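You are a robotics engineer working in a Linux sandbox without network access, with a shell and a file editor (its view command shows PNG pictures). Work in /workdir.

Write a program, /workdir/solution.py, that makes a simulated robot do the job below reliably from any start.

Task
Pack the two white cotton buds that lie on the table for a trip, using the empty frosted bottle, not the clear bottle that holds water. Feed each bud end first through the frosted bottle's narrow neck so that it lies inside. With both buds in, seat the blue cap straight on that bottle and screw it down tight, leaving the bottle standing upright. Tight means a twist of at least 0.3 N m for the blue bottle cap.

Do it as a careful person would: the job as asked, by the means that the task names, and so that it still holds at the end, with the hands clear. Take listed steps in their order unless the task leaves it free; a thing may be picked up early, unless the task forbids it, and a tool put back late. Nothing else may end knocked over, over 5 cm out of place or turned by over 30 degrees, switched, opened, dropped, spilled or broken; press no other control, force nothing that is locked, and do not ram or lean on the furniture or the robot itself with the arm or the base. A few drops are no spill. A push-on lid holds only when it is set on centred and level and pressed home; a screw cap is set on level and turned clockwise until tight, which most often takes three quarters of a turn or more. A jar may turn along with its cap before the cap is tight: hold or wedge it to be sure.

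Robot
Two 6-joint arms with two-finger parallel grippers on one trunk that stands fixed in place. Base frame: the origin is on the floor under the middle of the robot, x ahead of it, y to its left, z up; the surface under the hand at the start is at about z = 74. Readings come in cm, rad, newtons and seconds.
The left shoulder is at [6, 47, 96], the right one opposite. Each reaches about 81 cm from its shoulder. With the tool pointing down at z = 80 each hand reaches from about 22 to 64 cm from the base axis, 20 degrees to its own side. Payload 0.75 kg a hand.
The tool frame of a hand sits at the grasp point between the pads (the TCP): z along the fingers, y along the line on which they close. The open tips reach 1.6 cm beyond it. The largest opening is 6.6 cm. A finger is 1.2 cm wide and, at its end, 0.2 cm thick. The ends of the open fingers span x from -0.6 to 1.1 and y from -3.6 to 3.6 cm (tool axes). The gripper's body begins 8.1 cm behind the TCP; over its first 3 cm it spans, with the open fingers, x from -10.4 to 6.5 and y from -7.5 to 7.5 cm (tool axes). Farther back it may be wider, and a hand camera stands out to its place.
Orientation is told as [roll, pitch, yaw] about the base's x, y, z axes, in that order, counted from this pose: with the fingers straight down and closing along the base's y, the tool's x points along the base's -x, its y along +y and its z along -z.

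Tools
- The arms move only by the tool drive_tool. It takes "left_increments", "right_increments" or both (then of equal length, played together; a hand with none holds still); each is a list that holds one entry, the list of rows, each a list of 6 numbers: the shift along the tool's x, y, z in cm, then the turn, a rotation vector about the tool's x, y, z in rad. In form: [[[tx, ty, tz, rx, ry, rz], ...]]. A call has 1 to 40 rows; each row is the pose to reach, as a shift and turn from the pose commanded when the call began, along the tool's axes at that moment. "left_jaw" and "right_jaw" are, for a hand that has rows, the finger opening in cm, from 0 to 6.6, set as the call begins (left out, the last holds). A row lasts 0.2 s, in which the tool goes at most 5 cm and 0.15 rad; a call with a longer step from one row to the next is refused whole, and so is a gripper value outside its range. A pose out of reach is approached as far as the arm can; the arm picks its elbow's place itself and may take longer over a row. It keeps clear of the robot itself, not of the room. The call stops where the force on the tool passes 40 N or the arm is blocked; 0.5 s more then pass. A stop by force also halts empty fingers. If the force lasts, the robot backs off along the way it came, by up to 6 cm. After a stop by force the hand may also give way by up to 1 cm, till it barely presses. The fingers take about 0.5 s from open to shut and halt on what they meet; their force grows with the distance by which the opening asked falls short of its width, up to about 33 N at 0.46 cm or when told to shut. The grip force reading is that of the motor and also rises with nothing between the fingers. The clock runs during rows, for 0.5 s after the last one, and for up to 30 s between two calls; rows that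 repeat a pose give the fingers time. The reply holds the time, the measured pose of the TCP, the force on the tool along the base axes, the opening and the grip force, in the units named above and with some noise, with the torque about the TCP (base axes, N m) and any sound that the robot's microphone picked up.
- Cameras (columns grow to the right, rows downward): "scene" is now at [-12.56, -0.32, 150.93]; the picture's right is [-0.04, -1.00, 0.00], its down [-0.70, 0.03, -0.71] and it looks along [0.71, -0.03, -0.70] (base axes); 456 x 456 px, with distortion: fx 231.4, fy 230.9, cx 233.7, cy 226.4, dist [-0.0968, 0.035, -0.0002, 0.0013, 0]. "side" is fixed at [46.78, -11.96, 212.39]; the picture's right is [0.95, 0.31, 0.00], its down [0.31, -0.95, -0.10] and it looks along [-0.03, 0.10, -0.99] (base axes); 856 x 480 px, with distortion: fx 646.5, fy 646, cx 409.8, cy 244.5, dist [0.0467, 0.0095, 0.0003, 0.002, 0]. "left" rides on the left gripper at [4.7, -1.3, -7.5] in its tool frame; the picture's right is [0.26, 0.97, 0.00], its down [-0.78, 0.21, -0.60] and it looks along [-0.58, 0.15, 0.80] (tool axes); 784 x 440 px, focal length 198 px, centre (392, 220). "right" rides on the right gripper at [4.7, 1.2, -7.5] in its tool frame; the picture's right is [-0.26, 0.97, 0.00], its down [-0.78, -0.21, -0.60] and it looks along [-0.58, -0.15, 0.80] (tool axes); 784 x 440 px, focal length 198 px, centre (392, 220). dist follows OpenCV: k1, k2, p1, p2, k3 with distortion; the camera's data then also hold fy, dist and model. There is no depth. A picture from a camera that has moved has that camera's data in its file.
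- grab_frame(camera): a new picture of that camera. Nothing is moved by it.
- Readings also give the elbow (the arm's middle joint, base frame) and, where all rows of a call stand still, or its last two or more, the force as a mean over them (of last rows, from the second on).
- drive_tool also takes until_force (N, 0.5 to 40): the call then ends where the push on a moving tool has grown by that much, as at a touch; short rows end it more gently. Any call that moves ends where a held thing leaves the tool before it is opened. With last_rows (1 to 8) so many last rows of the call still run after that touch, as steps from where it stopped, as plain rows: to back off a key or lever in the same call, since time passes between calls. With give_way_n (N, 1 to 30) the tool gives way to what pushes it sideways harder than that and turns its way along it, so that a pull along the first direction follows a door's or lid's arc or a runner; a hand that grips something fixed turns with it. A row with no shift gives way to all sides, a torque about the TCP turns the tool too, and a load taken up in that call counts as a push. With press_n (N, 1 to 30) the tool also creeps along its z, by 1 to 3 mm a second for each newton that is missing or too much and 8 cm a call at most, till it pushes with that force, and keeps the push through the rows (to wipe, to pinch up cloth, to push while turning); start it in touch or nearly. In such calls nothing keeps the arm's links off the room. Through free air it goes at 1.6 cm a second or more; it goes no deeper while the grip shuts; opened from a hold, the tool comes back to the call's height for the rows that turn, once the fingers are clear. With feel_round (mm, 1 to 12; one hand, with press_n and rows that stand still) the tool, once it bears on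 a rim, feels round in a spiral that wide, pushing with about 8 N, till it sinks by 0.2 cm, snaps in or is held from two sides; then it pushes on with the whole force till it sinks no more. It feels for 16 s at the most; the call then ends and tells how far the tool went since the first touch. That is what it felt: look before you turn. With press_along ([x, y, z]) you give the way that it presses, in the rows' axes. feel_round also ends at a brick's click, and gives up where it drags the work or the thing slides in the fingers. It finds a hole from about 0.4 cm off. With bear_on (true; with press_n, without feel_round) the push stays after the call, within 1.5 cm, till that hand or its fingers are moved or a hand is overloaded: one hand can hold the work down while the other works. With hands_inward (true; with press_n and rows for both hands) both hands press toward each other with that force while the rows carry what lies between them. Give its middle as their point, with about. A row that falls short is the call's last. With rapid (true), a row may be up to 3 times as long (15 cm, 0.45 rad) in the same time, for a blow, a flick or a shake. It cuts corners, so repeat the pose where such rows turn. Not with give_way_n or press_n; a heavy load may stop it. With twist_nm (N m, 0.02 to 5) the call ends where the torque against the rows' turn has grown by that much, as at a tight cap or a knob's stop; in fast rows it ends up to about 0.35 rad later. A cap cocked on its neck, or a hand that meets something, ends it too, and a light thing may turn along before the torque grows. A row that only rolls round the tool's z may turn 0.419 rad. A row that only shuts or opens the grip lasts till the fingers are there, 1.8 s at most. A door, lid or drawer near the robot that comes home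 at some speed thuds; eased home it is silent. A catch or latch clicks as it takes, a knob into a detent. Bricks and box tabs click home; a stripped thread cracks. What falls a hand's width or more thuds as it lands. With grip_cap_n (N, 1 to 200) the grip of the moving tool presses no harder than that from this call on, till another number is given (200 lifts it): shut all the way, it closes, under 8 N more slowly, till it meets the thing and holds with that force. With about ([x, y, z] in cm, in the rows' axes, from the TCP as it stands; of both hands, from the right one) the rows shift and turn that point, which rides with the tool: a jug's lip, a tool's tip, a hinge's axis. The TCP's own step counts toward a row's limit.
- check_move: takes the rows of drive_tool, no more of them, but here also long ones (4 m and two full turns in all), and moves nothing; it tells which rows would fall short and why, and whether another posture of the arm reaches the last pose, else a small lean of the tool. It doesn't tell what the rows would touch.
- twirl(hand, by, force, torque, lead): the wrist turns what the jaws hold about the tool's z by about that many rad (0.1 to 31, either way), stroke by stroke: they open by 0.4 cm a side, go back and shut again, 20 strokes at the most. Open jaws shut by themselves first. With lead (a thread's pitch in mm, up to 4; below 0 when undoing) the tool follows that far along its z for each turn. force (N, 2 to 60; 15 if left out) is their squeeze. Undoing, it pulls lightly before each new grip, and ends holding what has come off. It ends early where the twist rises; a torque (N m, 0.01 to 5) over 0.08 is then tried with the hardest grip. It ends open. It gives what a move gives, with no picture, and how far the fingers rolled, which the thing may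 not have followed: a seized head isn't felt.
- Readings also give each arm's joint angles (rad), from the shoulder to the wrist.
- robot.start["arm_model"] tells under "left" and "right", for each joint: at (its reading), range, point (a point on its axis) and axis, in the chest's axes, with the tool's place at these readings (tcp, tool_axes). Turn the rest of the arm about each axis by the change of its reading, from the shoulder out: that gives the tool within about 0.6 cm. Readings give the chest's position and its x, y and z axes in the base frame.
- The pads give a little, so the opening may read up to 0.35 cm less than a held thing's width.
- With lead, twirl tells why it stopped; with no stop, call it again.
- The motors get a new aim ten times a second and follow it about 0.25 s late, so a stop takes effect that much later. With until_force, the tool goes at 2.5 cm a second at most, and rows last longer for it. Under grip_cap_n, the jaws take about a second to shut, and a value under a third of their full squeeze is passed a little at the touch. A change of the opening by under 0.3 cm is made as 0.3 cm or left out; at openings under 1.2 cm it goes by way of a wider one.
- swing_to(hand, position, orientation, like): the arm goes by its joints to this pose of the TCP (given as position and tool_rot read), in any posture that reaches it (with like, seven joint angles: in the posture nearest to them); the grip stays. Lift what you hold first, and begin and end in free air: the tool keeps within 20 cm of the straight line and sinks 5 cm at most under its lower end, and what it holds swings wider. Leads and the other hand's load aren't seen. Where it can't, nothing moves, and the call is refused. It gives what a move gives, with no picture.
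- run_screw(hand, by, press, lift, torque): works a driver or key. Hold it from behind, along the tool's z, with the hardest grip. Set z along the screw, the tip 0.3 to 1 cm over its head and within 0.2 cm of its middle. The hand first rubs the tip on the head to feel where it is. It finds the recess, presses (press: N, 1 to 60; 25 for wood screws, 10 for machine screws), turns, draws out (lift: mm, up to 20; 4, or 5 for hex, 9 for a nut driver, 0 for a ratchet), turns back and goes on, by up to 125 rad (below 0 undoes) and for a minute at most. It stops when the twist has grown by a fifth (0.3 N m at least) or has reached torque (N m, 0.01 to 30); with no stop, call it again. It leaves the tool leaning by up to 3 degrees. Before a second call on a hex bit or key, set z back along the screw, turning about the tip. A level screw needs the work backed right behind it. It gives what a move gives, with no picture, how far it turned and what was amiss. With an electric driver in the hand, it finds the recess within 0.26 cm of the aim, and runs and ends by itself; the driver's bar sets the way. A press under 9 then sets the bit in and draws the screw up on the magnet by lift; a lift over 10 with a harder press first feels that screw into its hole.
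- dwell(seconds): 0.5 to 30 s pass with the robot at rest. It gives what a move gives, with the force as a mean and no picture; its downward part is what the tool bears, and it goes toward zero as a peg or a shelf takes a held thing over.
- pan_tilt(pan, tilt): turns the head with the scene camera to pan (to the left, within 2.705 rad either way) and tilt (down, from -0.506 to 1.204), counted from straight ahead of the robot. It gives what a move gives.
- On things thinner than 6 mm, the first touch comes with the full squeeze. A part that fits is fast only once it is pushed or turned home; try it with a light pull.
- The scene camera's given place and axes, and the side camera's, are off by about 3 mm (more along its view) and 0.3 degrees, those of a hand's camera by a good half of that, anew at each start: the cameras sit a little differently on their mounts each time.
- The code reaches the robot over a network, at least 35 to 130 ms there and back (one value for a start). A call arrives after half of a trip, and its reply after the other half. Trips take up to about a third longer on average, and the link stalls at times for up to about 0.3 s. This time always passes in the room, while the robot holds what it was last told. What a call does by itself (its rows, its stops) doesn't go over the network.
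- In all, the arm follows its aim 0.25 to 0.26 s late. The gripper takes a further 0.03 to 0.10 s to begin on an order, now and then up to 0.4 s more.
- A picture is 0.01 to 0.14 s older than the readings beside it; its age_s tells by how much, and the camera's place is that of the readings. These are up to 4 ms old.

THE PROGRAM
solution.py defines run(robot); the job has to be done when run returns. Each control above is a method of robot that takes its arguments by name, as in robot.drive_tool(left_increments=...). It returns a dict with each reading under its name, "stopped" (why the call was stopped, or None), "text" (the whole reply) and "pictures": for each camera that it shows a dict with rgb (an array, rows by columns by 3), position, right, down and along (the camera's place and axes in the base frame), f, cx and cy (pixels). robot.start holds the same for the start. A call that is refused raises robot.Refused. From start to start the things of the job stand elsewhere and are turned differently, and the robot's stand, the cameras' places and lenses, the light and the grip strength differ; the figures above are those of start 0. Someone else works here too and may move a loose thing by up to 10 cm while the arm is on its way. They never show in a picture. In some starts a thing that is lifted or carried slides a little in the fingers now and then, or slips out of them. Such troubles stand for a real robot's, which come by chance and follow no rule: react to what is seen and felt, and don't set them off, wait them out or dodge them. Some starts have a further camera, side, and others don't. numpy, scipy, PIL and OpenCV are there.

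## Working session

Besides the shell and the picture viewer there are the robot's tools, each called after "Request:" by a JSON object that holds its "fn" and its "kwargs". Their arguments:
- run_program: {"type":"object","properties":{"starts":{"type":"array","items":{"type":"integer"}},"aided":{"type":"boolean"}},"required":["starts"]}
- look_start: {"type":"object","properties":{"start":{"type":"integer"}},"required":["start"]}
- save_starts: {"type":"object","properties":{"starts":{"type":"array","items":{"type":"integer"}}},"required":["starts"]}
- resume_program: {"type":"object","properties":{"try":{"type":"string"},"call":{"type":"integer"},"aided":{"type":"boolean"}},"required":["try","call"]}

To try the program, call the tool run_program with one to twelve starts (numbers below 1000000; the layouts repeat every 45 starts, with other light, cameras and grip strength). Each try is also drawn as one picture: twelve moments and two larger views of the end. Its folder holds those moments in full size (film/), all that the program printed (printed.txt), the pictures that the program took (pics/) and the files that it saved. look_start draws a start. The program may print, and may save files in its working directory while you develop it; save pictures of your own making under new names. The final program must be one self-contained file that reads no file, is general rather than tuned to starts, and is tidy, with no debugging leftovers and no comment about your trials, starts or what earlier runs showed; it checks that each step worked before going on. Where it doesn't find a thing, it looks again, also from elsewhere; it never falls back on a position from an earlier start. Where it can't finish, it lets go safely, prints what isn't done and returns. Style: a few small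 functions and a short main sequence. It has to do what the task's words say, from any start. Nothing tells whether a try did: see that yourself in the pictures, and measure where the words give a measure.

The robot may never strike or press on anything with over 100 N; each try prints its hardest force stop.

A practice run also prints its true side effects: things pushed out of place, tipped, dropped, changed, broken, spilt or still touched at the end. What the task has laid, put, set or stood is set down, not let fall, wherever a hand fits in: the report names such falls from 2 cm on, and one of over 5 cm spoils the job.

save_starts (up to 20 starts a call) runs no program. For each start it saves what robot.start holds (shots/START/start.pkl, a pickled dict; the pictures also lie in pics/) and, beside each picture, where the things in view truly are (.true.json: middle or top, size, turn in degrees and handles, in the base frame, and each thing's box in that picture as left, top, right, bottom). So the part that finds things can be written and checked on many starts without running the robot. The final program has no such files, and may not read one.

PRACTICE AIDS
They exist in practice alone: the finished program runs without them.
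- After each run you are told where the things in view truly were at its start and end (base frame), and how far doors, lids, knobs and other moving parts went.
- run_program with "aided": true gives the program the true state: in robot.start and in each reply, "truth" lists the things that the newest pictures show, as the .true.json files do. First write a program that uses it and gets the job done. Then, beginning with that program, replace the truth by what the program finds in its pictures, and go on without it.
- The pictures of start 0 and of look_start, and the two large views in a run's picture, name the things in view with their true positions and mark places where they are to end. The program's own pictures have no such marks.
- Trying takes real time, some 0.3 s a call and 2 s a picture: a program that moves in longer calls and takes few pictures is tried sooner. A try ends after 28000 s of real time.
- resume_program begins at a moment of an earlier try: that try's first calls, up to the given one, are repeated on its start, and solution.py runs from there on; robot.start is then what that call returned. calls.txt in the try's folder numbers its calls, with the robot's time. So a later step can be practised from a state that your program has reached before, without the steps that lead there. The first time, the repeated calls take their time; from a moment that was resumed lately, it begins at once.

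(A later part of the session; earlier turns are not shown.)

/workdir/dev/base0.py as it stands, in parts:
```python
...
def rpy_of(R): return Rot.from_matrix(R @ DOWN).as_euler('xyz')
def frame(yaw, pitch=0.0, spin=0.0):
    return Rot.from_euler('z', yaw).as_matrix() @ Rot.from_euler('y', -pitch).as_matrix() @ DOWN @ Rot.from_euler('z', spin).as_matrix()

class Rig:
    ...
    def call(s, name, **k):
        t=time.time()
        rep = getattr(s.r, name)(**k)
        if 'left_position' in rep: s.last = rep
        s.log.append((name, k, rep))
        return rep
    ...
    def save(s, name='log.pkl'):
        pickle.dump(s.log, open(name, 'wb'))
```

View /tmp/a.png

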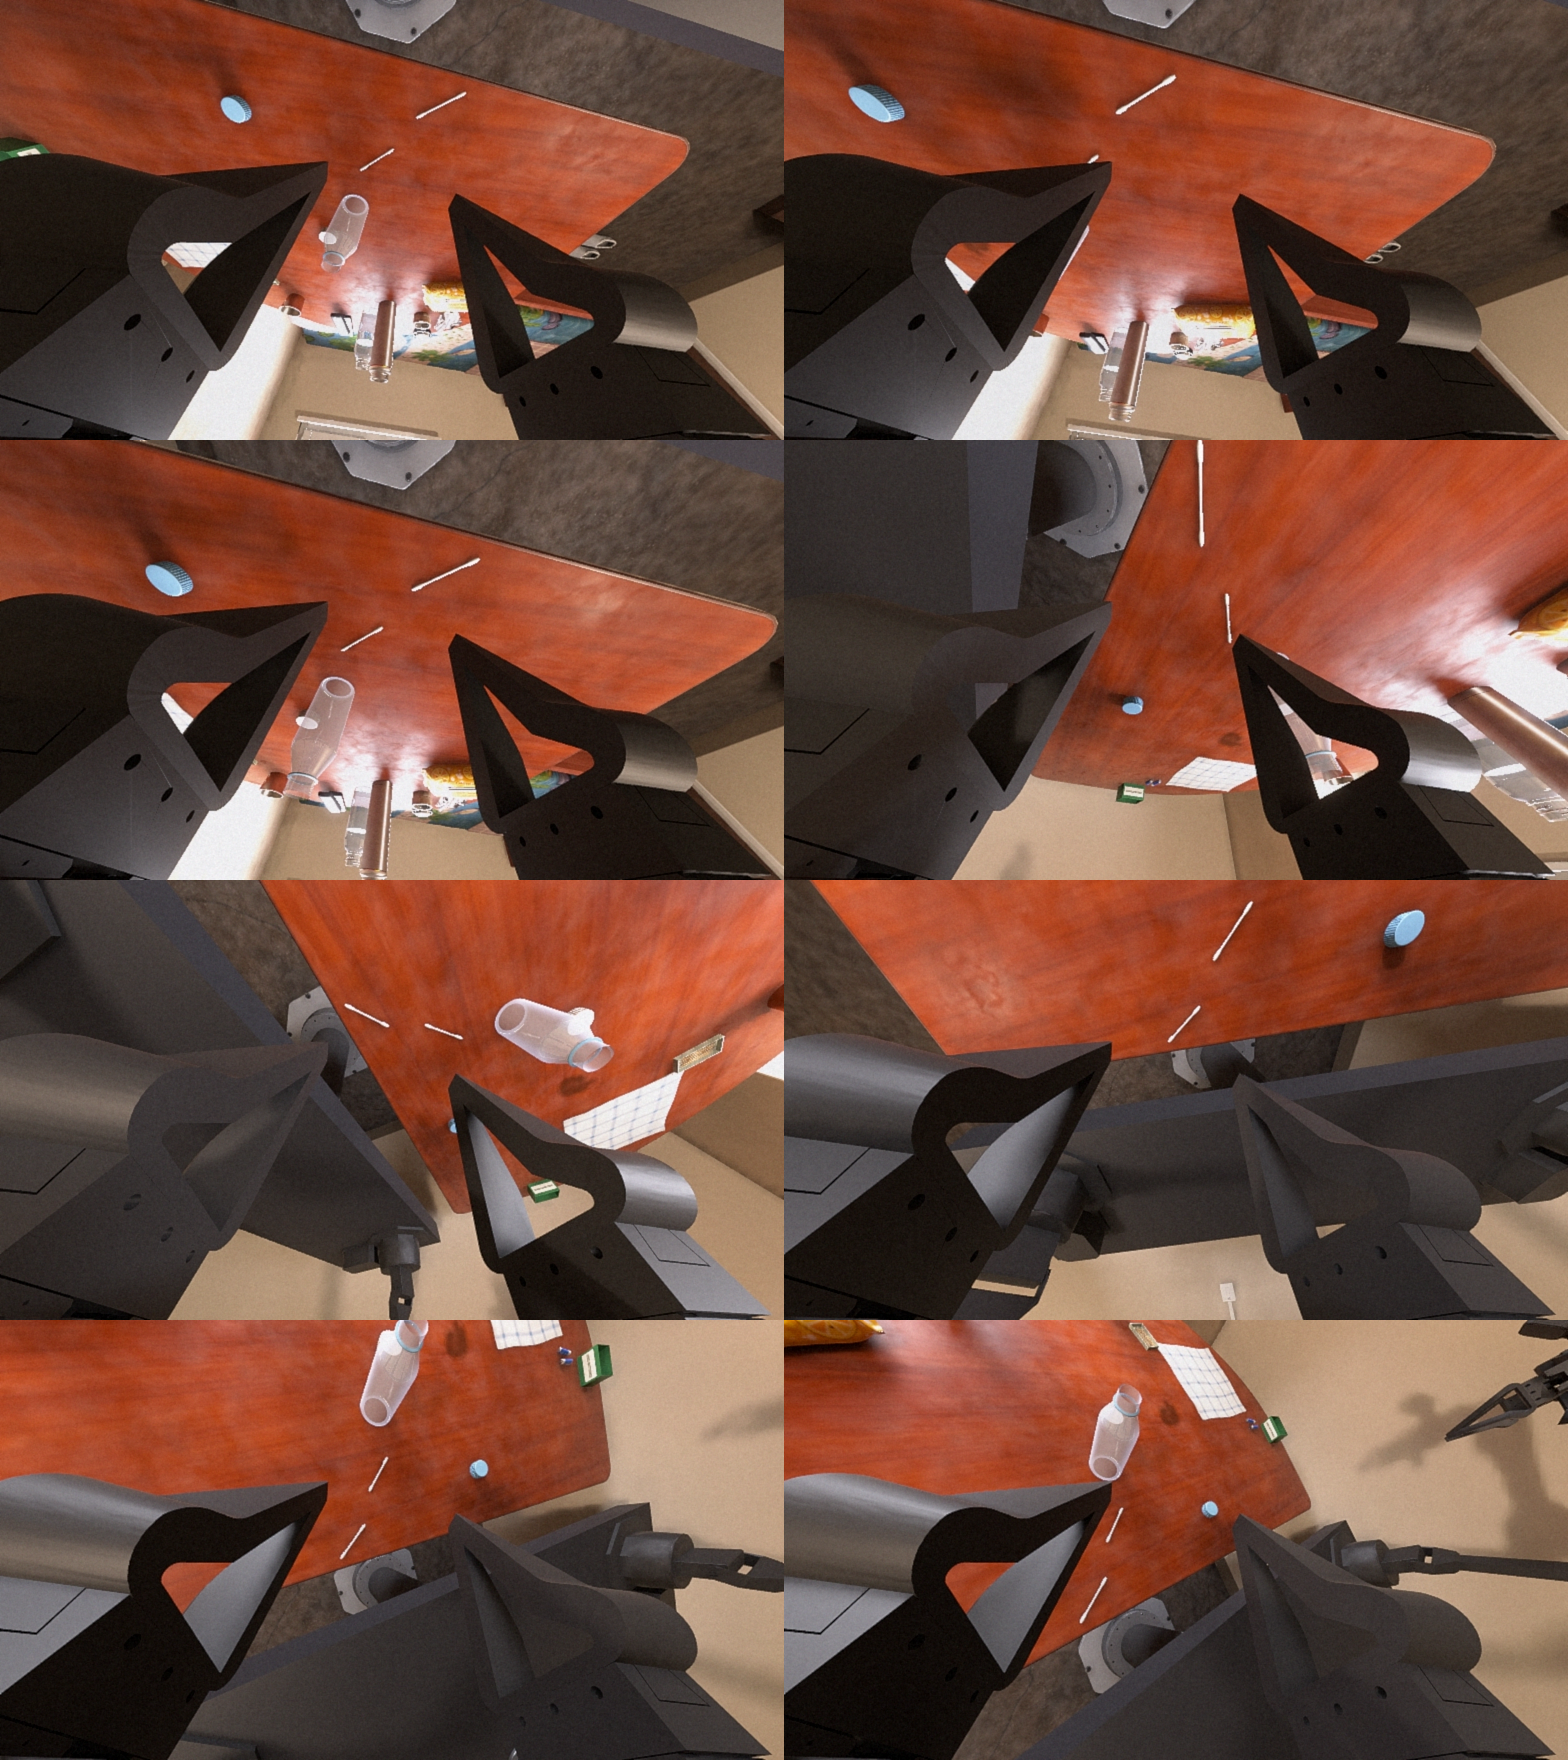

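```bash
cd /workdir; cat > dev/geo.py <<'E'
import pickle, cv2, numpy as np
from scipy.spatial.transform import Rotation as Rot
from scipy.optimize import least_squares
from scipy import ndimage
DOWN = np.diag([-1.0, 1.0, -1.0])
def rot_of(rpy): return Rot.from_euler('xyz', rpy).as_matrix() @ DOWN
class Cam:
    def __init__(s, pic):
        s.rgb=pic['rgb']; s.p=np.array(pic['position'],float)
        R=np.array([pic['right'],pic['down'],pic['along']],float).T
        u,_,v=np.linalg.svd(R); s.R=u@v
        s.f=np.array([pic['f'],pic.get('fy',pic['f'])]); s.c=np.array([pic['cx'],pic['cy']]); s.d=np.array(pic.get('dist',np.zeros(5)))
    def moved(s,x):
        import copy; c=copy.copy(s); c.p=s.p+x[:3]; c.R=Rot.from_rotvec(x[3:6]).as_matrix()@s.R; return c
    def proj(s,P):
        q=(np.asarray(P,float)-s.p)@s.R; z=np.maximum(q[...,2],1e-3); x=q[...,0]/z; y=q[...,1]/z
        if s.d.any():
            k1,k2,p1,p2,k3=s.d; r2=np.minimum(x*x+y*y,4); k=1+r2*(k1+r2*(k2+r2*k3))
            x,y=x*k+2*p1*x*y+p2*(r2+2*x*x), y*k+p1*(r2+2*y*y)+2*p2*x*y
        return np.stack([x,y],-1)*s.f+s.c
    def ray(s,uv):
        uv=np.asarray(uv,float); sh=uv.shape
        K=np.array([[s.f[0],0,s.c[0]],[0,s.f[1],s.c[1]],[0,0,1]])
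        n=cv2.undistortPoints(uv.reshape(-1,1,2),K,s.d).reshape(sh)
        return np.concatenate([n,np.ones(sh[:-1]+(1,))],-1)@s.R.T
    def onz(s,uv,z):
        r=s.ray(uv); return s.p+r*((z-s.p[2])/r[...,2:])
def ortho(cam,x0,x1,y0,y1,res,z=74.0,img=None):
    X,Y=np.meshgrid(np.arange(x0,x1,res),np.arange(y0,y1,res),indexing='ij')
    uv=cam.proj(np.stack([X,Y,np.full_like(X,z)],-1)).astype(np.float32)
    return cv2.remap(cam.rgb if img is None else img,uv[...,0],uv[...,1],cv2.INTER_LINEAR)
E
cat > dev/an1.py <<'E'
from geo import *
L=pickle.load(open('/workdir/runs/005_start6/log.pkl','rb'))
shots=[];last=None
for n,k,r in L:
    if 'left_position' in r: last=r
    if n=='grab_frame':
        for c,p in r['pictures'].items(): shots.append((c,Cam(p),last))
ims=[ortho(c,20,65,-25,40,0.15)[...,::-1] for n,c,l in [shots[i] for i in (-2,-1,1,3,4,5,11,14,15,16,17,18)]]
cv2.imwrite('/tmp/a.png',np.vstack([np.hstack(ims[i*4:i*4+4]) for i in range(3)]))
for n,c,l in shots[:-2:4]:
    R=rot_of(l['left_tool_rot']); print(np.round(R.T@(c.p-l['left_position']),2), np.round((R.T@c.R).T.ravel(),3), c.f)
E
cd dev; python3 an1.py
```

```text
[ 4.79 -1.24 -7.65] [ 0.256  0.967  0.003 -0.775  0.207 -0.597 -0.577  0.151  0.802] [198.5 198.5]
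[ 4.75 -1.22 -7.62] [ 0.257  0.967  0.003 -0.775  0.207 -0.597 -0.577  0.151  0.802] [198.5 198.5]
[ 4.77 -1.21 -7.64] [ 0.254  0.967  0.003 -0.775  0.206 -0.597 -0.578  0.149  0.802] [198.5 198.5]
[ 4.75 -1.2  -7.62] [ 0.256  0.967  0.002 -0.776  0.207 -0.596 -0.576  0.151  0.803] [198.5 198.5]
[ 4.73 -1.22 -7.63] [ 0.256  0.967 -0.003 -0.777  0.204 -0.596 -0.575  0.155  0.803] [198.5 198.5]
```

View /tmp/a.png

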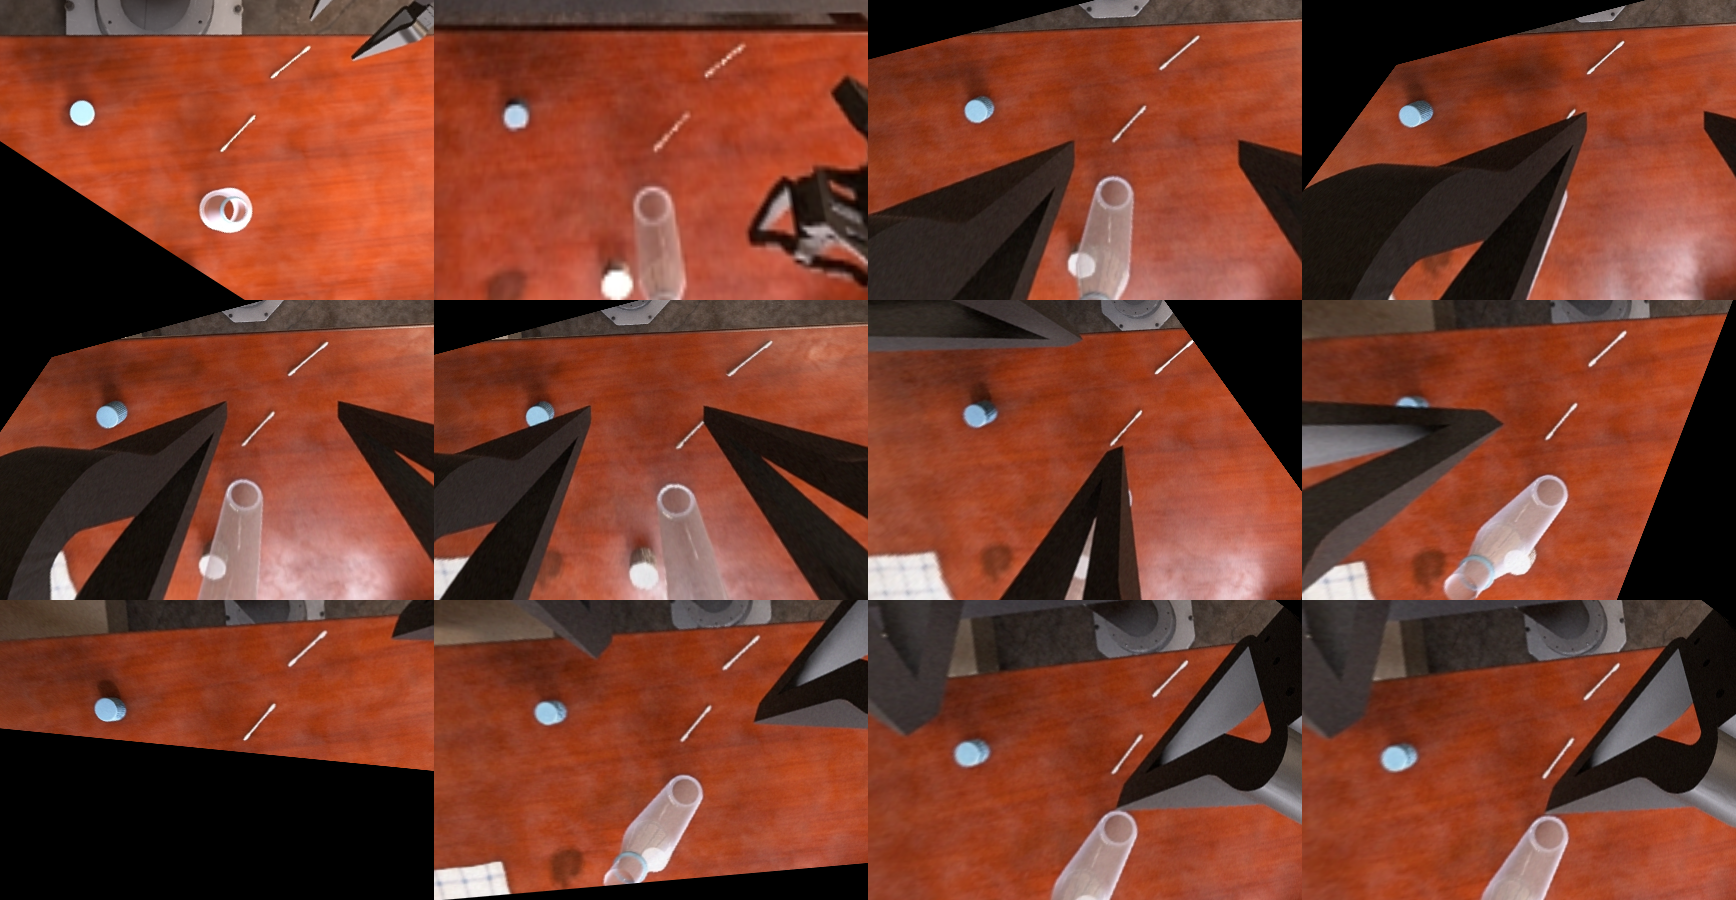

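```bash
cd /workdir; cat > dev/align.py <<'E'
from geo import *
def tablemask(rgb):
    f=cv2.GaussianBlur(rgb.astype(np.float32),(0,0),1.0)
    return ((f[...,0]>1.5*f[...,1])&(f[...,0]>70))
def band(img,m,s1,s2):
    m=m.astype(np.float32); img=img*m
    g=lambda s: cv2.GaussianBlur(img,(0,0),s)/np.maximum(cv2.GaussianBlur(m,(0,0),s),1e-3)
    return (g(s1)-g(s2))
def feat(cam,box,res,s1,s2,thin=True):
    o=ortho(cam,*box,res); m=tablemask(o)
    m2=cv2.morphologyEx(m.astype(np.uint8),cv2.MORPH_CLOSE,np.ones((7,7),np.uint8))
    m2=cv2.erode(m2,np.ones((5,5),np.uint8))>0
    g=np.log(o[...,1].astype(np.float32)+o[...,0]*0.3+10)
    return band(g,m2,s1,s2),m2
def align(cam,ref,box,x0=None,res=0.15,sched=((6,20),(3,12),(1.5,6),(1,4)),prior=(2.0,0.2)):
    X,Y=np.meshgrid(np.arange(box[0],box[1],res),np.arange(box[2],box[3],res),indexing='ij')
    x=np.zeros(6) if x0 is None else x0.copy()
    for s1,s2 in sched:
        A,ma=feat(ref,box,res,s1,s2)
        for it in range(12):
            c=cam.moved(x); B,mb=feat(c,box,res,s1,s2)
            m=ma&mb; m=cv2.erode(m.astype(np.uint8),np.ones((3,3),np.uint8))>0
            m&=np.hypot(X-c.p[0],Y-c.p[1])<1.6*(c.p[2]-74)
            gx,gy=np.gradient((A+B)/2,res)
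            d=np.stack([X[m],Y[m],np.full(m.sum(),74.0)],-1)-c.p
            g=np.stack([gx[m],gy[m]],-1); g3=np.c_[g,-(g*d[:,:2]).sum(1)/d[:,2]]
            J=np.c_[g3,np.cross(d,g3)]
            r=(B-A)[m]; sg=1.5*np.median(abs(r)); w=1/(1+(r/sg/2)**2)/sg**2/(s1*s1*12)
            P=np.diag([1/prior[0]**2]*3+[1/prior[1]**2]*3)
            H=J.T@(J*w[:,None])+P
            dx=np.linalg.solve(H,J.T@(w*r)-P@x); x=x+dx
            if abs(dx[:3]).max()<0.005: break
    return x,np.corrcoef(A[m],B[m])[0,1],np.sqrt(np.diag(np.linalg.inv(H)))
E
cat > dev/an2.py <<'E'
from align import *
np.set_printoptions(suppress=True,linewidth=200)
L=pickle.load(open('/workdir/runs/005_start6/log.pkl','rb'))
shots=[];last=None
for n,k,r in L:
    if 'left_position' in r: last=r
    if n=='grab_frame':
        for c,p in r['pictures'].items(): shots.append((c,Cam(p),last))
side=shots[-2][1]; box=(22,62,-25,45)
T=np.array([[39.9,10.3],[29.2,18.2]])
def blobs(c):
    o=ortho(c,*box,0.1,z=74.25); m=(o[...,2]>120)&(o[...,1]>130)
    n,lab,st,ce=cv2.connectedComponentsWithStats(m.astype(np.uint8)); out=[]
    for i in range(1,n):
        P=np.argwhere(lab==i)*0.1+[box[0],box[2]]
        if len(P)<50: continue
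        u,s,v=np.linalg.svd(P-P.mean(0),full_matrices=False); t=(P-P.mean(0))@v[0]
        if s[1]/s[0]<0.12 and 6<np.ptp(t)<9:
            d=v[0]*np.sign(v[0][0]); t=(P-P.mean(0))@d; out.append((P.mean(0)+d*t.min(),P.mean(0)+d*t.max()))
    return sorted(out,key=lambda e:-e[0][0])
b=blobs(side); off=np.mean([T[i]-(b[i][0]+b[i][1])/2 for i in range(2)],0); print(off,[np.linalg.norm(e[0]-e[1]) for e in b])
side=side.moved(np.r_[off,0,0,0,0]); E=np.array(blobs(side))
res=[]
for n,c,l in shots[:-2]:
    b=blobs(c); uv=[];W=[]
    for e in b:
        i=np.argmin(np.linalg.norm(T-(e[0]+e[1])/2,axis=1))
        for j in range(2): uv.append(c.proj(np.r_[e[j],74.25])); W.append(np.r_[E[i][j],74.25])
    if not uv: continue
    uv=np.array(uv);W=np.array(W)
    x0=least_squares(lambda x:np.r_[(c.moved(x).proj(W)-uv).ravel(),x[:3]/0.5,x[3:]/0.06],np.zeros(6)).x
    x,cc,sd=align(c,side,box,x0)
    p=np.array(l['left_position']); E3=Rot.from_rotvec(x[3:]).as_matrix(); tcp=c.p+x[:3]+E3@(p-c.p)-p
    R=rot_of(l['left_tool_rot'])
    print(np.round(p,0),np.round(l['left_joint angles'],2),'tcp',np.round(tcp,2),'rot',np.round(np.degrees(x[3:]),1),'tool',np.round(np.degrees(R.T@x[3:]),1),round(cc,2),np.round(np.degrees(sd[3:].max()),2))
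    res.append((l,x,tcp,cc))
pickle.dump(res,open('/tmp/res6.pkl','wb'))
E
cd dev; time python3 an2.py
```

```text
[-0.10678195 -0.28008325] [np.float64(7.358382015406313), np.float64(7.480101504927154)]
[ 30.  19. 109.] [0.86 0.04 0.   1.42 0.   1.69 0.86] tcp [-0.63 -1.55  0.04] rot [-3.4 -4.4 -2.1] tool [ 3.4 -4.4  2.1] 0.84 0.04
[ 30.  15. 101.] [ 0.92  0.14  0.    1.58 -0.    1.42  0.92] tcp [-0.75 -1.76  0.06] rot [-3.6 -4.2 -2.4] tool [ 3.6 -4.1  2.4] 0.85 0.03
[30. 25. 99.] [ 0.75 -0.06  0.    1.87 -0.    1.36  0.75] tcp [0.32 0.03 0.44] rot [-1.  -2.5 20.5] tool [  1.4  -2.1 -20.6] 0.01 0.12
[30. 25. 91.] [0.74 0.01 0.   2.08 0.   1.02 0.74] tcp [-0.55 -1.46  0.15] rot [-3.  -4.6 -2.8] tool [ 3.  -4.6  2.9] 0.81 0.03
[30. 15. 90.] [0.93 0.25 0.   1.81 0.   1.09 0.93] tcp [-0.85 -1.89  0.03] rot [-3.7 -4.1 -2.7] tool [ 3.7 -4.1  2.7] 0.85 0.03
[30.  5. 90.] [1.05 0.52 0.   1.36 0.   1.27 1.05] tcp [-1.05 -2.07 -0.13] rot [-4.  -4.  -2.4] tool [ 4.  -4.   2.4] 0.81 0.03
[35. 15. 89.] [0.84 0.38 0.   1.65 0.   1.15 0.84] tcp [-0.7  -1.66  0.01] rot [-3.3 -4.5 -2.7] tool [ 3.3 -4.5  2.7] 0.85 0.03
[30. 15. 90.] [0.92 0.24 0.   1.79 0.   1.1  0.92] tcp [-0.85 -1.9   0.07] rot [-3.6 -4.3 -2.7] tool [ 3.6 -4.2  2.7] 0.84 0.03
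[25. 15. 90.] [ 1.03  0.17  0.    1.9  -0.    1.06  1.03] tcp [-1.01 -2.11  0.08] rot [-4.  -3.7 -2.7] tool [ 4.  -3.6  2.6] 0.82 0.03
[30. 15. 91.] [ 0.94  0.22  0.    1.81 -0.    1.09  0.93] tcp [-0.86 -1.88  0.08] rot [-3.7 -4.1 -2.7] tool [ 3.7 -4.1  2.7] 0.84 0.03
[30. 15. 90.] [0.92 0.26 0.   1.78 0.   1.1  0.33] tcp [-0.76 -1.73  0.02] rot [-3.7 -4.2 -2.6] tool [ 0.7 -5.5  2.6] 0.82 0.03
[30. 15. 90.] [ 0.93  0.26  0.    1.78  0.    1.11 -0.28] tcp [-0.67 -1.64  0.01] rot [-3.9 -4.2 -2.7] tool [-2.5 -5.2  2.7] 0.92 0.04
[30. 15. 90.] [0.93 0.26 0.   1.79 0.   1.09 1.42] tcp [-0.84 -2.    0.06] rot [-3.6 -4.1 -2.6] tool [ 5.1 -1.9  2.6] 0.83 0.04
[32. 22. 99.] [0.77 0.03 0.   1.75 0.   1.37 0.08] tcp [-0.52 -1.32 -0.04] rot [-3.1 -4.9 -2.4] tool [-0.8 -5.8  2.4] 0.84 0.04
[ 32.  22. 100.] [ 0.76  0.03  0.    1.74 -0.    1.38 -1.44] tcp [-0.21 -1.31 -0.03] rot [-3.3 -4.8 -2.4] tool [-5.9  0.2  2.4] 0.82 0.05
[ 32.  22. 100.] [ 0.76  0.02  0.    1.74  0.    1.38 -2.74] tcp [-0.27 -1.57  0.07] rot [-3.1 -4.9 -2.4] tool [-1.2  5.6  2.5] 0.87 0.09
[ 32.  22. 100.] [ 0.8  -0.31  0.    2.21 -0.09  0.64 -2.65] tcp [-0.92 -1.58  1.28] rot [-2.6 -5.2 -3. ] tool [-2.5  5.1  3.2] 0.79 0.04
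[ 35.  19. 101.] [ 0.82 -0.3   0.    2.39 -1.24  0.1  -1.5 ] tcp [-3.04 -1.83  0.59] rot [-1.  -0.9 -6.5] tool [-5.8 -0.6  3.3] 0.88 0.05
[ 35.  19. 101.] [ 0.82 -0.3   0.    2.4  -1.45  0.1  -1.28] tcp [-3.18 -1.74  0.27] rot [-0.4 -0.3 -6.6] tool [-5.6 -1.5  3.2] 0.88 0.05
real	0m24.266s
user	0m23.812s
sys	0m1.890s
```

```bash
cd /workdir; cat > dev/kin.py <<'E'
from geo import *
J=[0,1,3,4,5,6]
class Arm:
    def __init__(s,m,chest=np.array([0,0,96.0])):
        s.at=np.array(m['at'])[J]; s.pt=np.array(m['point'])[J]+chest; s.ax=np.array(m['axis'])[J]; s.ax/=np.linalg.norm(s.ax,axis=1)[:,None]
        s.tcp=np.array(m['tcp'])+chest; u,_,v=np.linalg.svd(np.array(m['tool_axes']).T); s.R=u@v; s.range=np.array(m['range'])[J]
    def fk(s,q,full=False):
        R=np.eye(3); t=np.zeros(3); P=[];A=[]
        for i in range(6):
            P.append(R@s.pt[i]+t); A.append(R@s.ax[i])
            Q=Rot.from_rotvec(s.ax[i]*(q[i]-s.at[i])).as_matrix()
            t=t+R@(s.pt[i]-Q@s.pt[i]); R=R@Q
        if full: return R@s.tcp+t,R@s.R,np.array(P),np.array(A)
        return R@s.tcp+t,R@s.R
E
cat > dev/an3.py <<'E'
from kin import *
np.set_printoptions(suppress=True,linewidth=200,precision=2)
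res=[r for r in pickle.load(open('/tmp/res6.pkl','rb')) if r[3]>0.5]
st=pickle.load(open('/workdir/shots/6/start.pkl','rb')); arm=Arm(st['arm_model']['left'])
print(np.array(st['arm_model']['left']['tool_axes']))
for l,x,tcp,cc in res[::3]:
    p,R=arm.fk(np.array(l['left_joint angles'])[J]); print(p-l['left_position'],np.degrees(Rot.from_matrix(R@rot_of(l['left_tool_rot']).T).as_rotvec()))
def model(th,l):
    q=np.array(l['left_joint angles'])[J]; p,R,P,A=arm.fk(q,True)
    tau=np.array([np.cross(p-P[i],[0,0,-1])@A[i] for i in range(6)])/30
    p2,R2=arm.fk(q+th[:6]+th[12:18]*tau)
    return np.r_[p2-p+R2@th[6:9]+th[18:21],np.degrees(Rot.from_matrix(R2@Rot.from_rotvec(th[9:12]).as_matrix()@R.T).as_rotvec())]
for sag in (1e-6,0.03):
    sd=np.r_[[0.1]*6,[0.2]*3,[0.004]*3,[sag]*6,0.2,0.2,0.05]
    f=lambda th:np.array([model(th,l)-np.r_[tcp,np.degrees(x[3:])] for l,x,tcp,cc in res])
    th=least_squares(lambda th:np.r_[(f(th)/[.05,.05,.05,.1,.1,.1]).ravel(),th/sd],np.zeros(21),x_scale=sd).x
    print(np.degrees(th[:6]),th[6:9],np.degrees(th[9:12]),np.degrees(th[12:18]),th[18:]); print(f(th).std(0))
print(f(th))
E
cd dev; time python3 an3.py
```

```text
[[-1.    0.    0.01]
 [ 0.    1.    0.01]
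 [-0.01  0.01 -1.  ]]
[ 0.02  0.   -0.04] [0.03 0.03 0.03]
[-0.02  0.   -0.02] [0.06 0.02 0.05]
[-0.02  0.02 -0.01] [ 0.02  0.1  -0.01]
[-0.01  0.02 -0.03] [ 0.08 -0.06 -0.01]
[0.07 0.03 0.04] [-0.07 -0.18  0.09]
[ 0.05 -0.01 -0.01] [ 0.   -0.04 -0.  ]
[ 0.22  0.26 -0.22 -1.04 -5.57 -1.97] [ 0.19 -0.03 -0.13] [-0.14 -0.06  0.  ] [ 0.  0.  0. -0. -0. -0.] [-1.97 -0.26 -0.1 ]
[0.05 0.09 0.04 0.1  0.11 0.09]
[ 0.31  0.25 -0.83 -1.05 -5.44 -1.87] [ 0.19 -0.02 -0.06] [-0.15 -0.04  0.  ] [ 0.    0.08  0.39 -1.96 -0.32 -0.01] [-1.99 -0.16 -0.08]
[0.05 0.08 0.05 0.09 0.12 0.08]
[[-0.06 -0.12  0.01  0.11 -0.04 -0.03]
 [-0.05 -0.01  0.01  0.02 -0.12 -0.02]
 [ 0.03 -0.09 -0.01  0.1  -0.2   0.1 ]
 [ 0.02  0.06 -0.   -0.03 -0.06 -0.01]
 [-0.03  0.13  0.09 -0.05  0.26 -0.11]
 [-0.01 -0.05 -0.05 -0.01  0.04  0.03]
 [ 0.03  0.07 -0.02 -0.07  0.06 -0.01]
 [ 0.01  0.14 -0.01 -0.09 -0.08 -0.08]
 [ 0.01  0.04  0.   -0.04 -0.09 -0.02]
 [-0.03  0.01  0.01 -0.02 -0.07 -0.06]
 [-0.05 -0.01  0.01  0.1  -0.08  0.  ]
 [ 0.04  0.08 -0.02 -0.11  0.04 -0.12]
 [-0.01 -0.1   0.08  0.09  0.11 -0.01]
 [-0.05 -0.05  0.11  0.15  0.01 -0.01]
 [ 0.09 -0.    0.04 -0.06  0.19  0.02]
 [ 0.15  0.07 -0.02  0.06  0.04  0.23]
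 [ 0.05 -0.09 -0.05 -0.21 -0.1   0.05]
 [-0.02 -0.08 -0.08  0.01  0.14 -0.03]]
real	0m2.710s
user	0m2.766s
sys	0m0.069s
```

```bash
cd /workdir; cat >> dev/kin.py <<'E'
    def ik(s,p,R,q):
        q=np.array(q,float)
        for it in range(60):
            p0,R0,P,A=s.fk(q,True)
            e=np.r_[p-p0,20*Rot.from_matrix(R@R0.T).as_rotvec()]
            if abs(e).max()<1e-4: break
            Jm=np.vstack([np.cross(A,p0-P).T,20*A.T])
            d=Jm.T@np.linalg.solve(Jm@Jm.T+0.01*np.eye(6),e); q+=d*min(1,0.3/abs(d).max())
        return q
E
cat > dev/an4.py <<'E'
from kin import *
np.set_printoptions(suppress=True,linewidth=200,precision=3)
st=pickle.load(open('/workdir/shots/6/start.pkl','rb')); arm=Arm(st['arm_model']['left'])
L=pickle.load(open('/workdir/runs/005_start6/log.pkl','rb'))
p=np.array(st['left_position'])+[0,0,0.06]; R=DOWN.copy(); q0=np.array(st['left_joint angles'])[J]
for n,k,r in L:
    if 'left_increments' in k:
        row=np.array(k['left_increments'][0][-1]); p=p+R@row[:3]; R=R@Rot.from_rotvec(row[3:]).as_matrix()
        q=np.array(r['left_joint angles'])[J]; qc=arm.ik(p,R,q)
        print('dq',q-q0,'lag',(qc-q)*1000,'p',p-r['left_position']); q0=q
for s in (0,6,19,24):
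  st=pickle.load(open(f'/workdir/shots/{s}/start.pkl','rb'))
  for h in ('left','right'):
    arm=Arm(st['arm_model'][h]); p,R,P,A=arm.fk(np.array([0,0,np.pi/2,0,0,0]),True); print(h,p,R.T.ravel(),P[1:].ravel(),A.round(2).ravel())
E
cd dev; time python3 an4.py
```

```text
dq [ 0.056  0.094  0.155 -0.003 -0.274  0.06 ] lag [  6.983  10.172   7.478   0.658 -13.584   6.502] p [-0.16  -0.302 -0.591]
dq [-0.168 -0.192  0.295  0.001 -0.057 -0.171] lag [ -0.937 -23.487  13.7     3.21  -17.481  -1.019] p [-0.073  0.089  0.339]
dq [-0.012  0.07   0.211  0.002 -0.339 -0.009] lag [  0.531   4.929  15.582   2.992 -19.433   0.388] p [-0.15   0.096 -0.584]
dq [ 0.187  0.232 -0.269  0.002  0.07   0.189] lag [ -0.06   11.618 -10.722   1.625  -5.048  -2.145] p [ 0.191 -0.324 -0.202]
dq [ 0.12   0.272 -0.452  0.     0.18   0.118] lag [  4.143   4.595  -0.583  -0.456 -13.16    2.278] p [-0.015 -0.293 -0.16 ]
dq [-0.204 -0.138  0.285  0.    -0.122 -0.209] lag [ -4.485 -29.91   -0.221  -0.193 -10.713  -2.602] p [ 0.4   -0.21   1.278]
dq [ 0.079 -0.137  0.145  0.    -0.044  0.084] lag [  1.884 -20.535  -0.646  -4.28  -14.782   4.788] p [ 0.232 -0.319  0.84 ]
dq [ 0.108 -0.075  0.111 -0.005 -0.038  0.111] lag [  7.135 -15.642   3.954  -3.542 -15.436   7.203] p [-0.03  -0.322  0.477]
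dq [-0.095  0.05  -0.094  0.001  0.026 -0.103] lag [ -2.674  17.738 -15.316   3.274  -4.583  -0.378] p [ 0.404 -0.373 -0.298]
dq [-0.012  0.04  -0.023  0.004  0.012 -0.602] lag [  0.215  12.359 -12.646   1.898  -7.369  -3.587] p [ 0.254 -0.406 -0.188]
dq [ 0.006  0.004 -0.008 -0.002  0.004 -0.607] lag [ -0.613   3.015  -0.66   -0.255 -13.145   3.489] p [ 0.133 -0.235 -0.168]
dq [-0.002  0.     0.014  0.    -0.013  1.701] lag [ 0.656 -4.876 -3.445  1.507 -6.061  6.942] p [ 0.083 -0.225  0.24 ]
dq [-0.156 -0.229 -0.037  0.003  0.274 -1.347] lag [ -4.181 -16.284  -7.478   0.003  -0.593  -3.81 ] p [0.284 0.032 0.85 ]
dq [-0.01  -0.005 -0.017 -0.008  0.014 -1.511] lag [ -0.216 -22.121   0.048   3.054 -10.721  -1.861] p [ 0.05  -0.125  0.793]
dq [ 0.002 -0.005  0.001  0.01  -0.007 -1.302] lag [  3.003 -22.171   7.313  -2.255 -13.422   1.395] p [-0.039 -0.076  0.623]
dq [ 0.033 -0.335  0.473 -0.096 -0.731  0.09 ] lag [  4.852 -17.193  12.58  -10.428 -21.355   9.241] p [-0.045 -0.039  0.36 ]
dq [ 0.021  0.01   0.182 -1.148 -0.539  1.145] lag [    9.339   108.136    72.095 -1576.01    268.144  1578.402] p [ 1.329 -1.463 -0.519]
dq [ 0.005  0.004  0.002 -0.215 -0.002  0.22 ] lag [   -0.813   554.732   -85.829 -1556.654  1034.332  1551.634] p [ 6.718 -6.702 -0.097]
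left [ 61.926  46.995 126.006] [ 0.001 -0.001 -1.     0.     1.    -0.001  1.    -0.     0.001] [  6.     47.     96.     11.954  47.004 125.995  31.963  47.002 126.001  41.954  47.002 125.997  52.425  46.997 125.996] [ 0.  0. -1. -0.  1.  0. -0.  1. -0. -1. -0.  0.  0.  1. -0. -1.  0.  0.]
right [ 61.921 -46.998 126.018] [ 0.001  0.001 -1.    -0.     1.     0.001  1.     0.     0.001] [  6.    -47.     96.     11.957 -47.002 125.998  31.953 -47.    126.     41.95  -46.999 126.001  52.421 -46.998 126.01 ] [ 0.  0.  1. -0.  1.  0. -0.  1.  0.  1.  0.  0. -0.  1.  0.  1.  0.  0.]
left [ 61.936  47.    126.007] [ 0.001 -0.001 -1.    -0.     1.    -0.001  1.     0.     0.001] [  6.     47.     96.     11.95   47.003 126.002  31.959  47.002 125.995  41.954  47.004 126.002  52.435  47.003 126.004] [ 0.  0. -1. -0.  1.  0. -0.  1. -0. -1. -0.  0. -0.  1.  0. -1. -0.  0.]
right [ 61.929 -47.007 126.009] [ 0.001  0.001 -1.     0.     1.     0.001  1.    -0.     0.001] [  6.    -47.     96.     11.954 -47.    125.995  31.956 -46.998 125.994  41.958 -46.996 125.999  52.429 -46.998 126.002] [ 0.  0.  1.  0.  1.  0.  0.  1. -0.  1. -0.  0. -0.  1.  0.  1.  0. -0.]
left [ 61.941  46.993 126.011] [ 0.001 -0.001 -1.     0.     1.    -0.001  1.    -0.     0.001] [  6.     47.     96.     11.959  46.999 126.001  31.954  46.995 125.996  41.96   46.996 126.001  52.441  46.993 125.995] [ 0.  0. -1.  0.  1.  0.  0.  1.  0. -1.  0.  0.  0.  1.  0. -1.  0. -0.]
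right [ 61.925 -46.998 125.997] [ 0.001  0.001 -1.    -0.     1.     0.001  1.     0.     0.001] [  6.    -47.     96.     11.954 -46.999 125.997  31.955 -46.999 125.998  41.954 -46.999 125.993  52.424 -46.999 125.992] [ 0.  0.  1. -0.  1.  0. -0.  1.  0.  1.  0. -0. -0.  1. -0.  1.  0.  0.]
left [ 61.92   46.996 126.008] [ 0.001 -0.001 -1.     0.     1.    -0.001  1.    -0.     0.001] [  6.     47.     96.     11.958  47.002 126.003  31.951  46.999 125.997  41.949  47.003 125.999  52.419  46.999 126.004] [ 0.  0. -1.  0.  1.  0.  0.  1.  0. -1.  0. -0.  0.  1.  0. -1.  0.  0.]
right [ 61.937 -47.004 126.001] [ 0.001  0.001 -1.     0.     1.     0.001  1.    -0.     0.001] [  6.    -47.     96.     11.955 -46.999 126.004  31.954 -47.002 126.001  41.956 -47.007 125.999  52.436 -47.002 126.   ] [ 0.  0.  1.  0.  1.  0.  0.  1.  0.  1. -0. -0.  0.  1. -0.  1. -0. -0.]
real	0m0.644s
user	0m0.670s
sys	0m0.115s
```

```bash
cd /workdir; cat > dev/exp2.py <<'E'
SH={'left':np.array([6,47,96.0]),'right':np.array([6,-47,96.0])}
def fk(h,q):
    s=-1 if h=='left' else 1
    A=np.array([[0,0,s],[0,1,0],[0,1,0],[s,0,0],[0,1,0],[s,0,0]],float)
    P=np.array([[0,0,0],[0,0,0],[5.955,0,30],[25.955,0,30],[35.955,0,30],[46.43,0,30]])+SH[h]
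    R=np.eye(3);t=np.zeros(3)
    for i in range(6):
        Q=Rot.from_rotvec(A[i]*(q[i]-(np.pi/2 if i==2 else 0))).as_matrix(); t=t+R@(P[i]-Q@P[i]); R=R@Q
    return R@(SH[h]+[55.93,0,30])+t, R@np.array([[0,0,1],[0,1,0],[-1,0,0]])
def ik(h,p,R,q):
    from scipy.optimize import least_squares
    def f(q):
        a,B=fk(h,q); return np.r_[a-p,20*Rot.from_matrix(B@R.T).as_rotvec()]
    r=least_squares(f,q); return r.x,r.cost
def run(robot):
    g = Rig(robot); t=time.time()
    def swing(h,p,R,seed,look=True):
        q,c=ik(h,np.array(p,float),R,seed)
        try:
            rep=g.call('swing_to',hand=h,position=[float(v) for v in p],orientation=[float(v) for v in rpy_of(R)],like=[float(v) for v in np.insert(q,2,0)])
        except robot.Refused as e:
            print('refused',p,np.round(q,2),c,e); return
        qm=np.delete(rep[h+'_joint angles'],2)
        print(h,rep['clock'],np.round(q,2),'lag',np.round((q-qm)*1000),rep[h+'_wrist_force'],rep['stopped'],[l for l in rep['text'].split('\n') if not l.startswith(('left_','right_','chest','head','clock')) and 'allow' not in l])
        if look:
            g.call('dwell',seconds=0.6); g.call('grab_frame',camera=h)
    def polar(h,az,r,z,pitch=0,spin=0,dyaw=0,look=True):
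        s=-1 if h=='left' else 1
        a=s*az; p=SH[h]+[r*np.cos(a),r*np.sin(a),z-96]
        swing(h,p,frame(a+dyaw,pitch,spin),[az,0,1.6,0,1.3-1.2*pitch,s*spin],look)
    polar('left',0,28,112,look=False); polar('right',0,28,112,look=False)
    g.call('pan_tilt', pan=0.0, tilt=0.85)
    g.call('grab_frame', camera='side'); g.call('grab_frame', camera='scene')
    for h in ('left','right'):
        for a in [(0.5,40,100),(0.9,50,100,0,1.2),(0.9,55,100,0,-1.5),(0.6,55,100,0.3,2.6),(0.8,62,102,0.7,2.8),(0.9,62,106,1.3,2.8),(0.7,66,106,1.4,2.6,0.25),(0.7,66,106,1.4,-2.6,-0.25),(0.9,60,104,0.8,1.5,0.4),(0.6,45,100,0,0),(0.35,33,100,0,-1.0),(0.75,42,99,-0.3,0.3)]:
            polar(h,*a)
        polar(h,0,28,112,look=False)
    # look at the other gripper
    swing('right',[38,-12,105],frame(0),[0.8,0,1.6,0,1.3,0.8],False)
    swing('left',[38,14,100],frame(-np.pi/2,1.1,0),[0.5,0,1.6,1.0,0.8,0])
    swing('right',[38,-12,105],frame(np.pi/2),[0.8,0,1.6,0,1.3,-0.8],False)
    g.call('grab_frame',camera='left')
    print(time.time()-t)
    g.save()
E
cat dev/base0.py dev/exp2.py > solution.py
```

```text
(no output)
```

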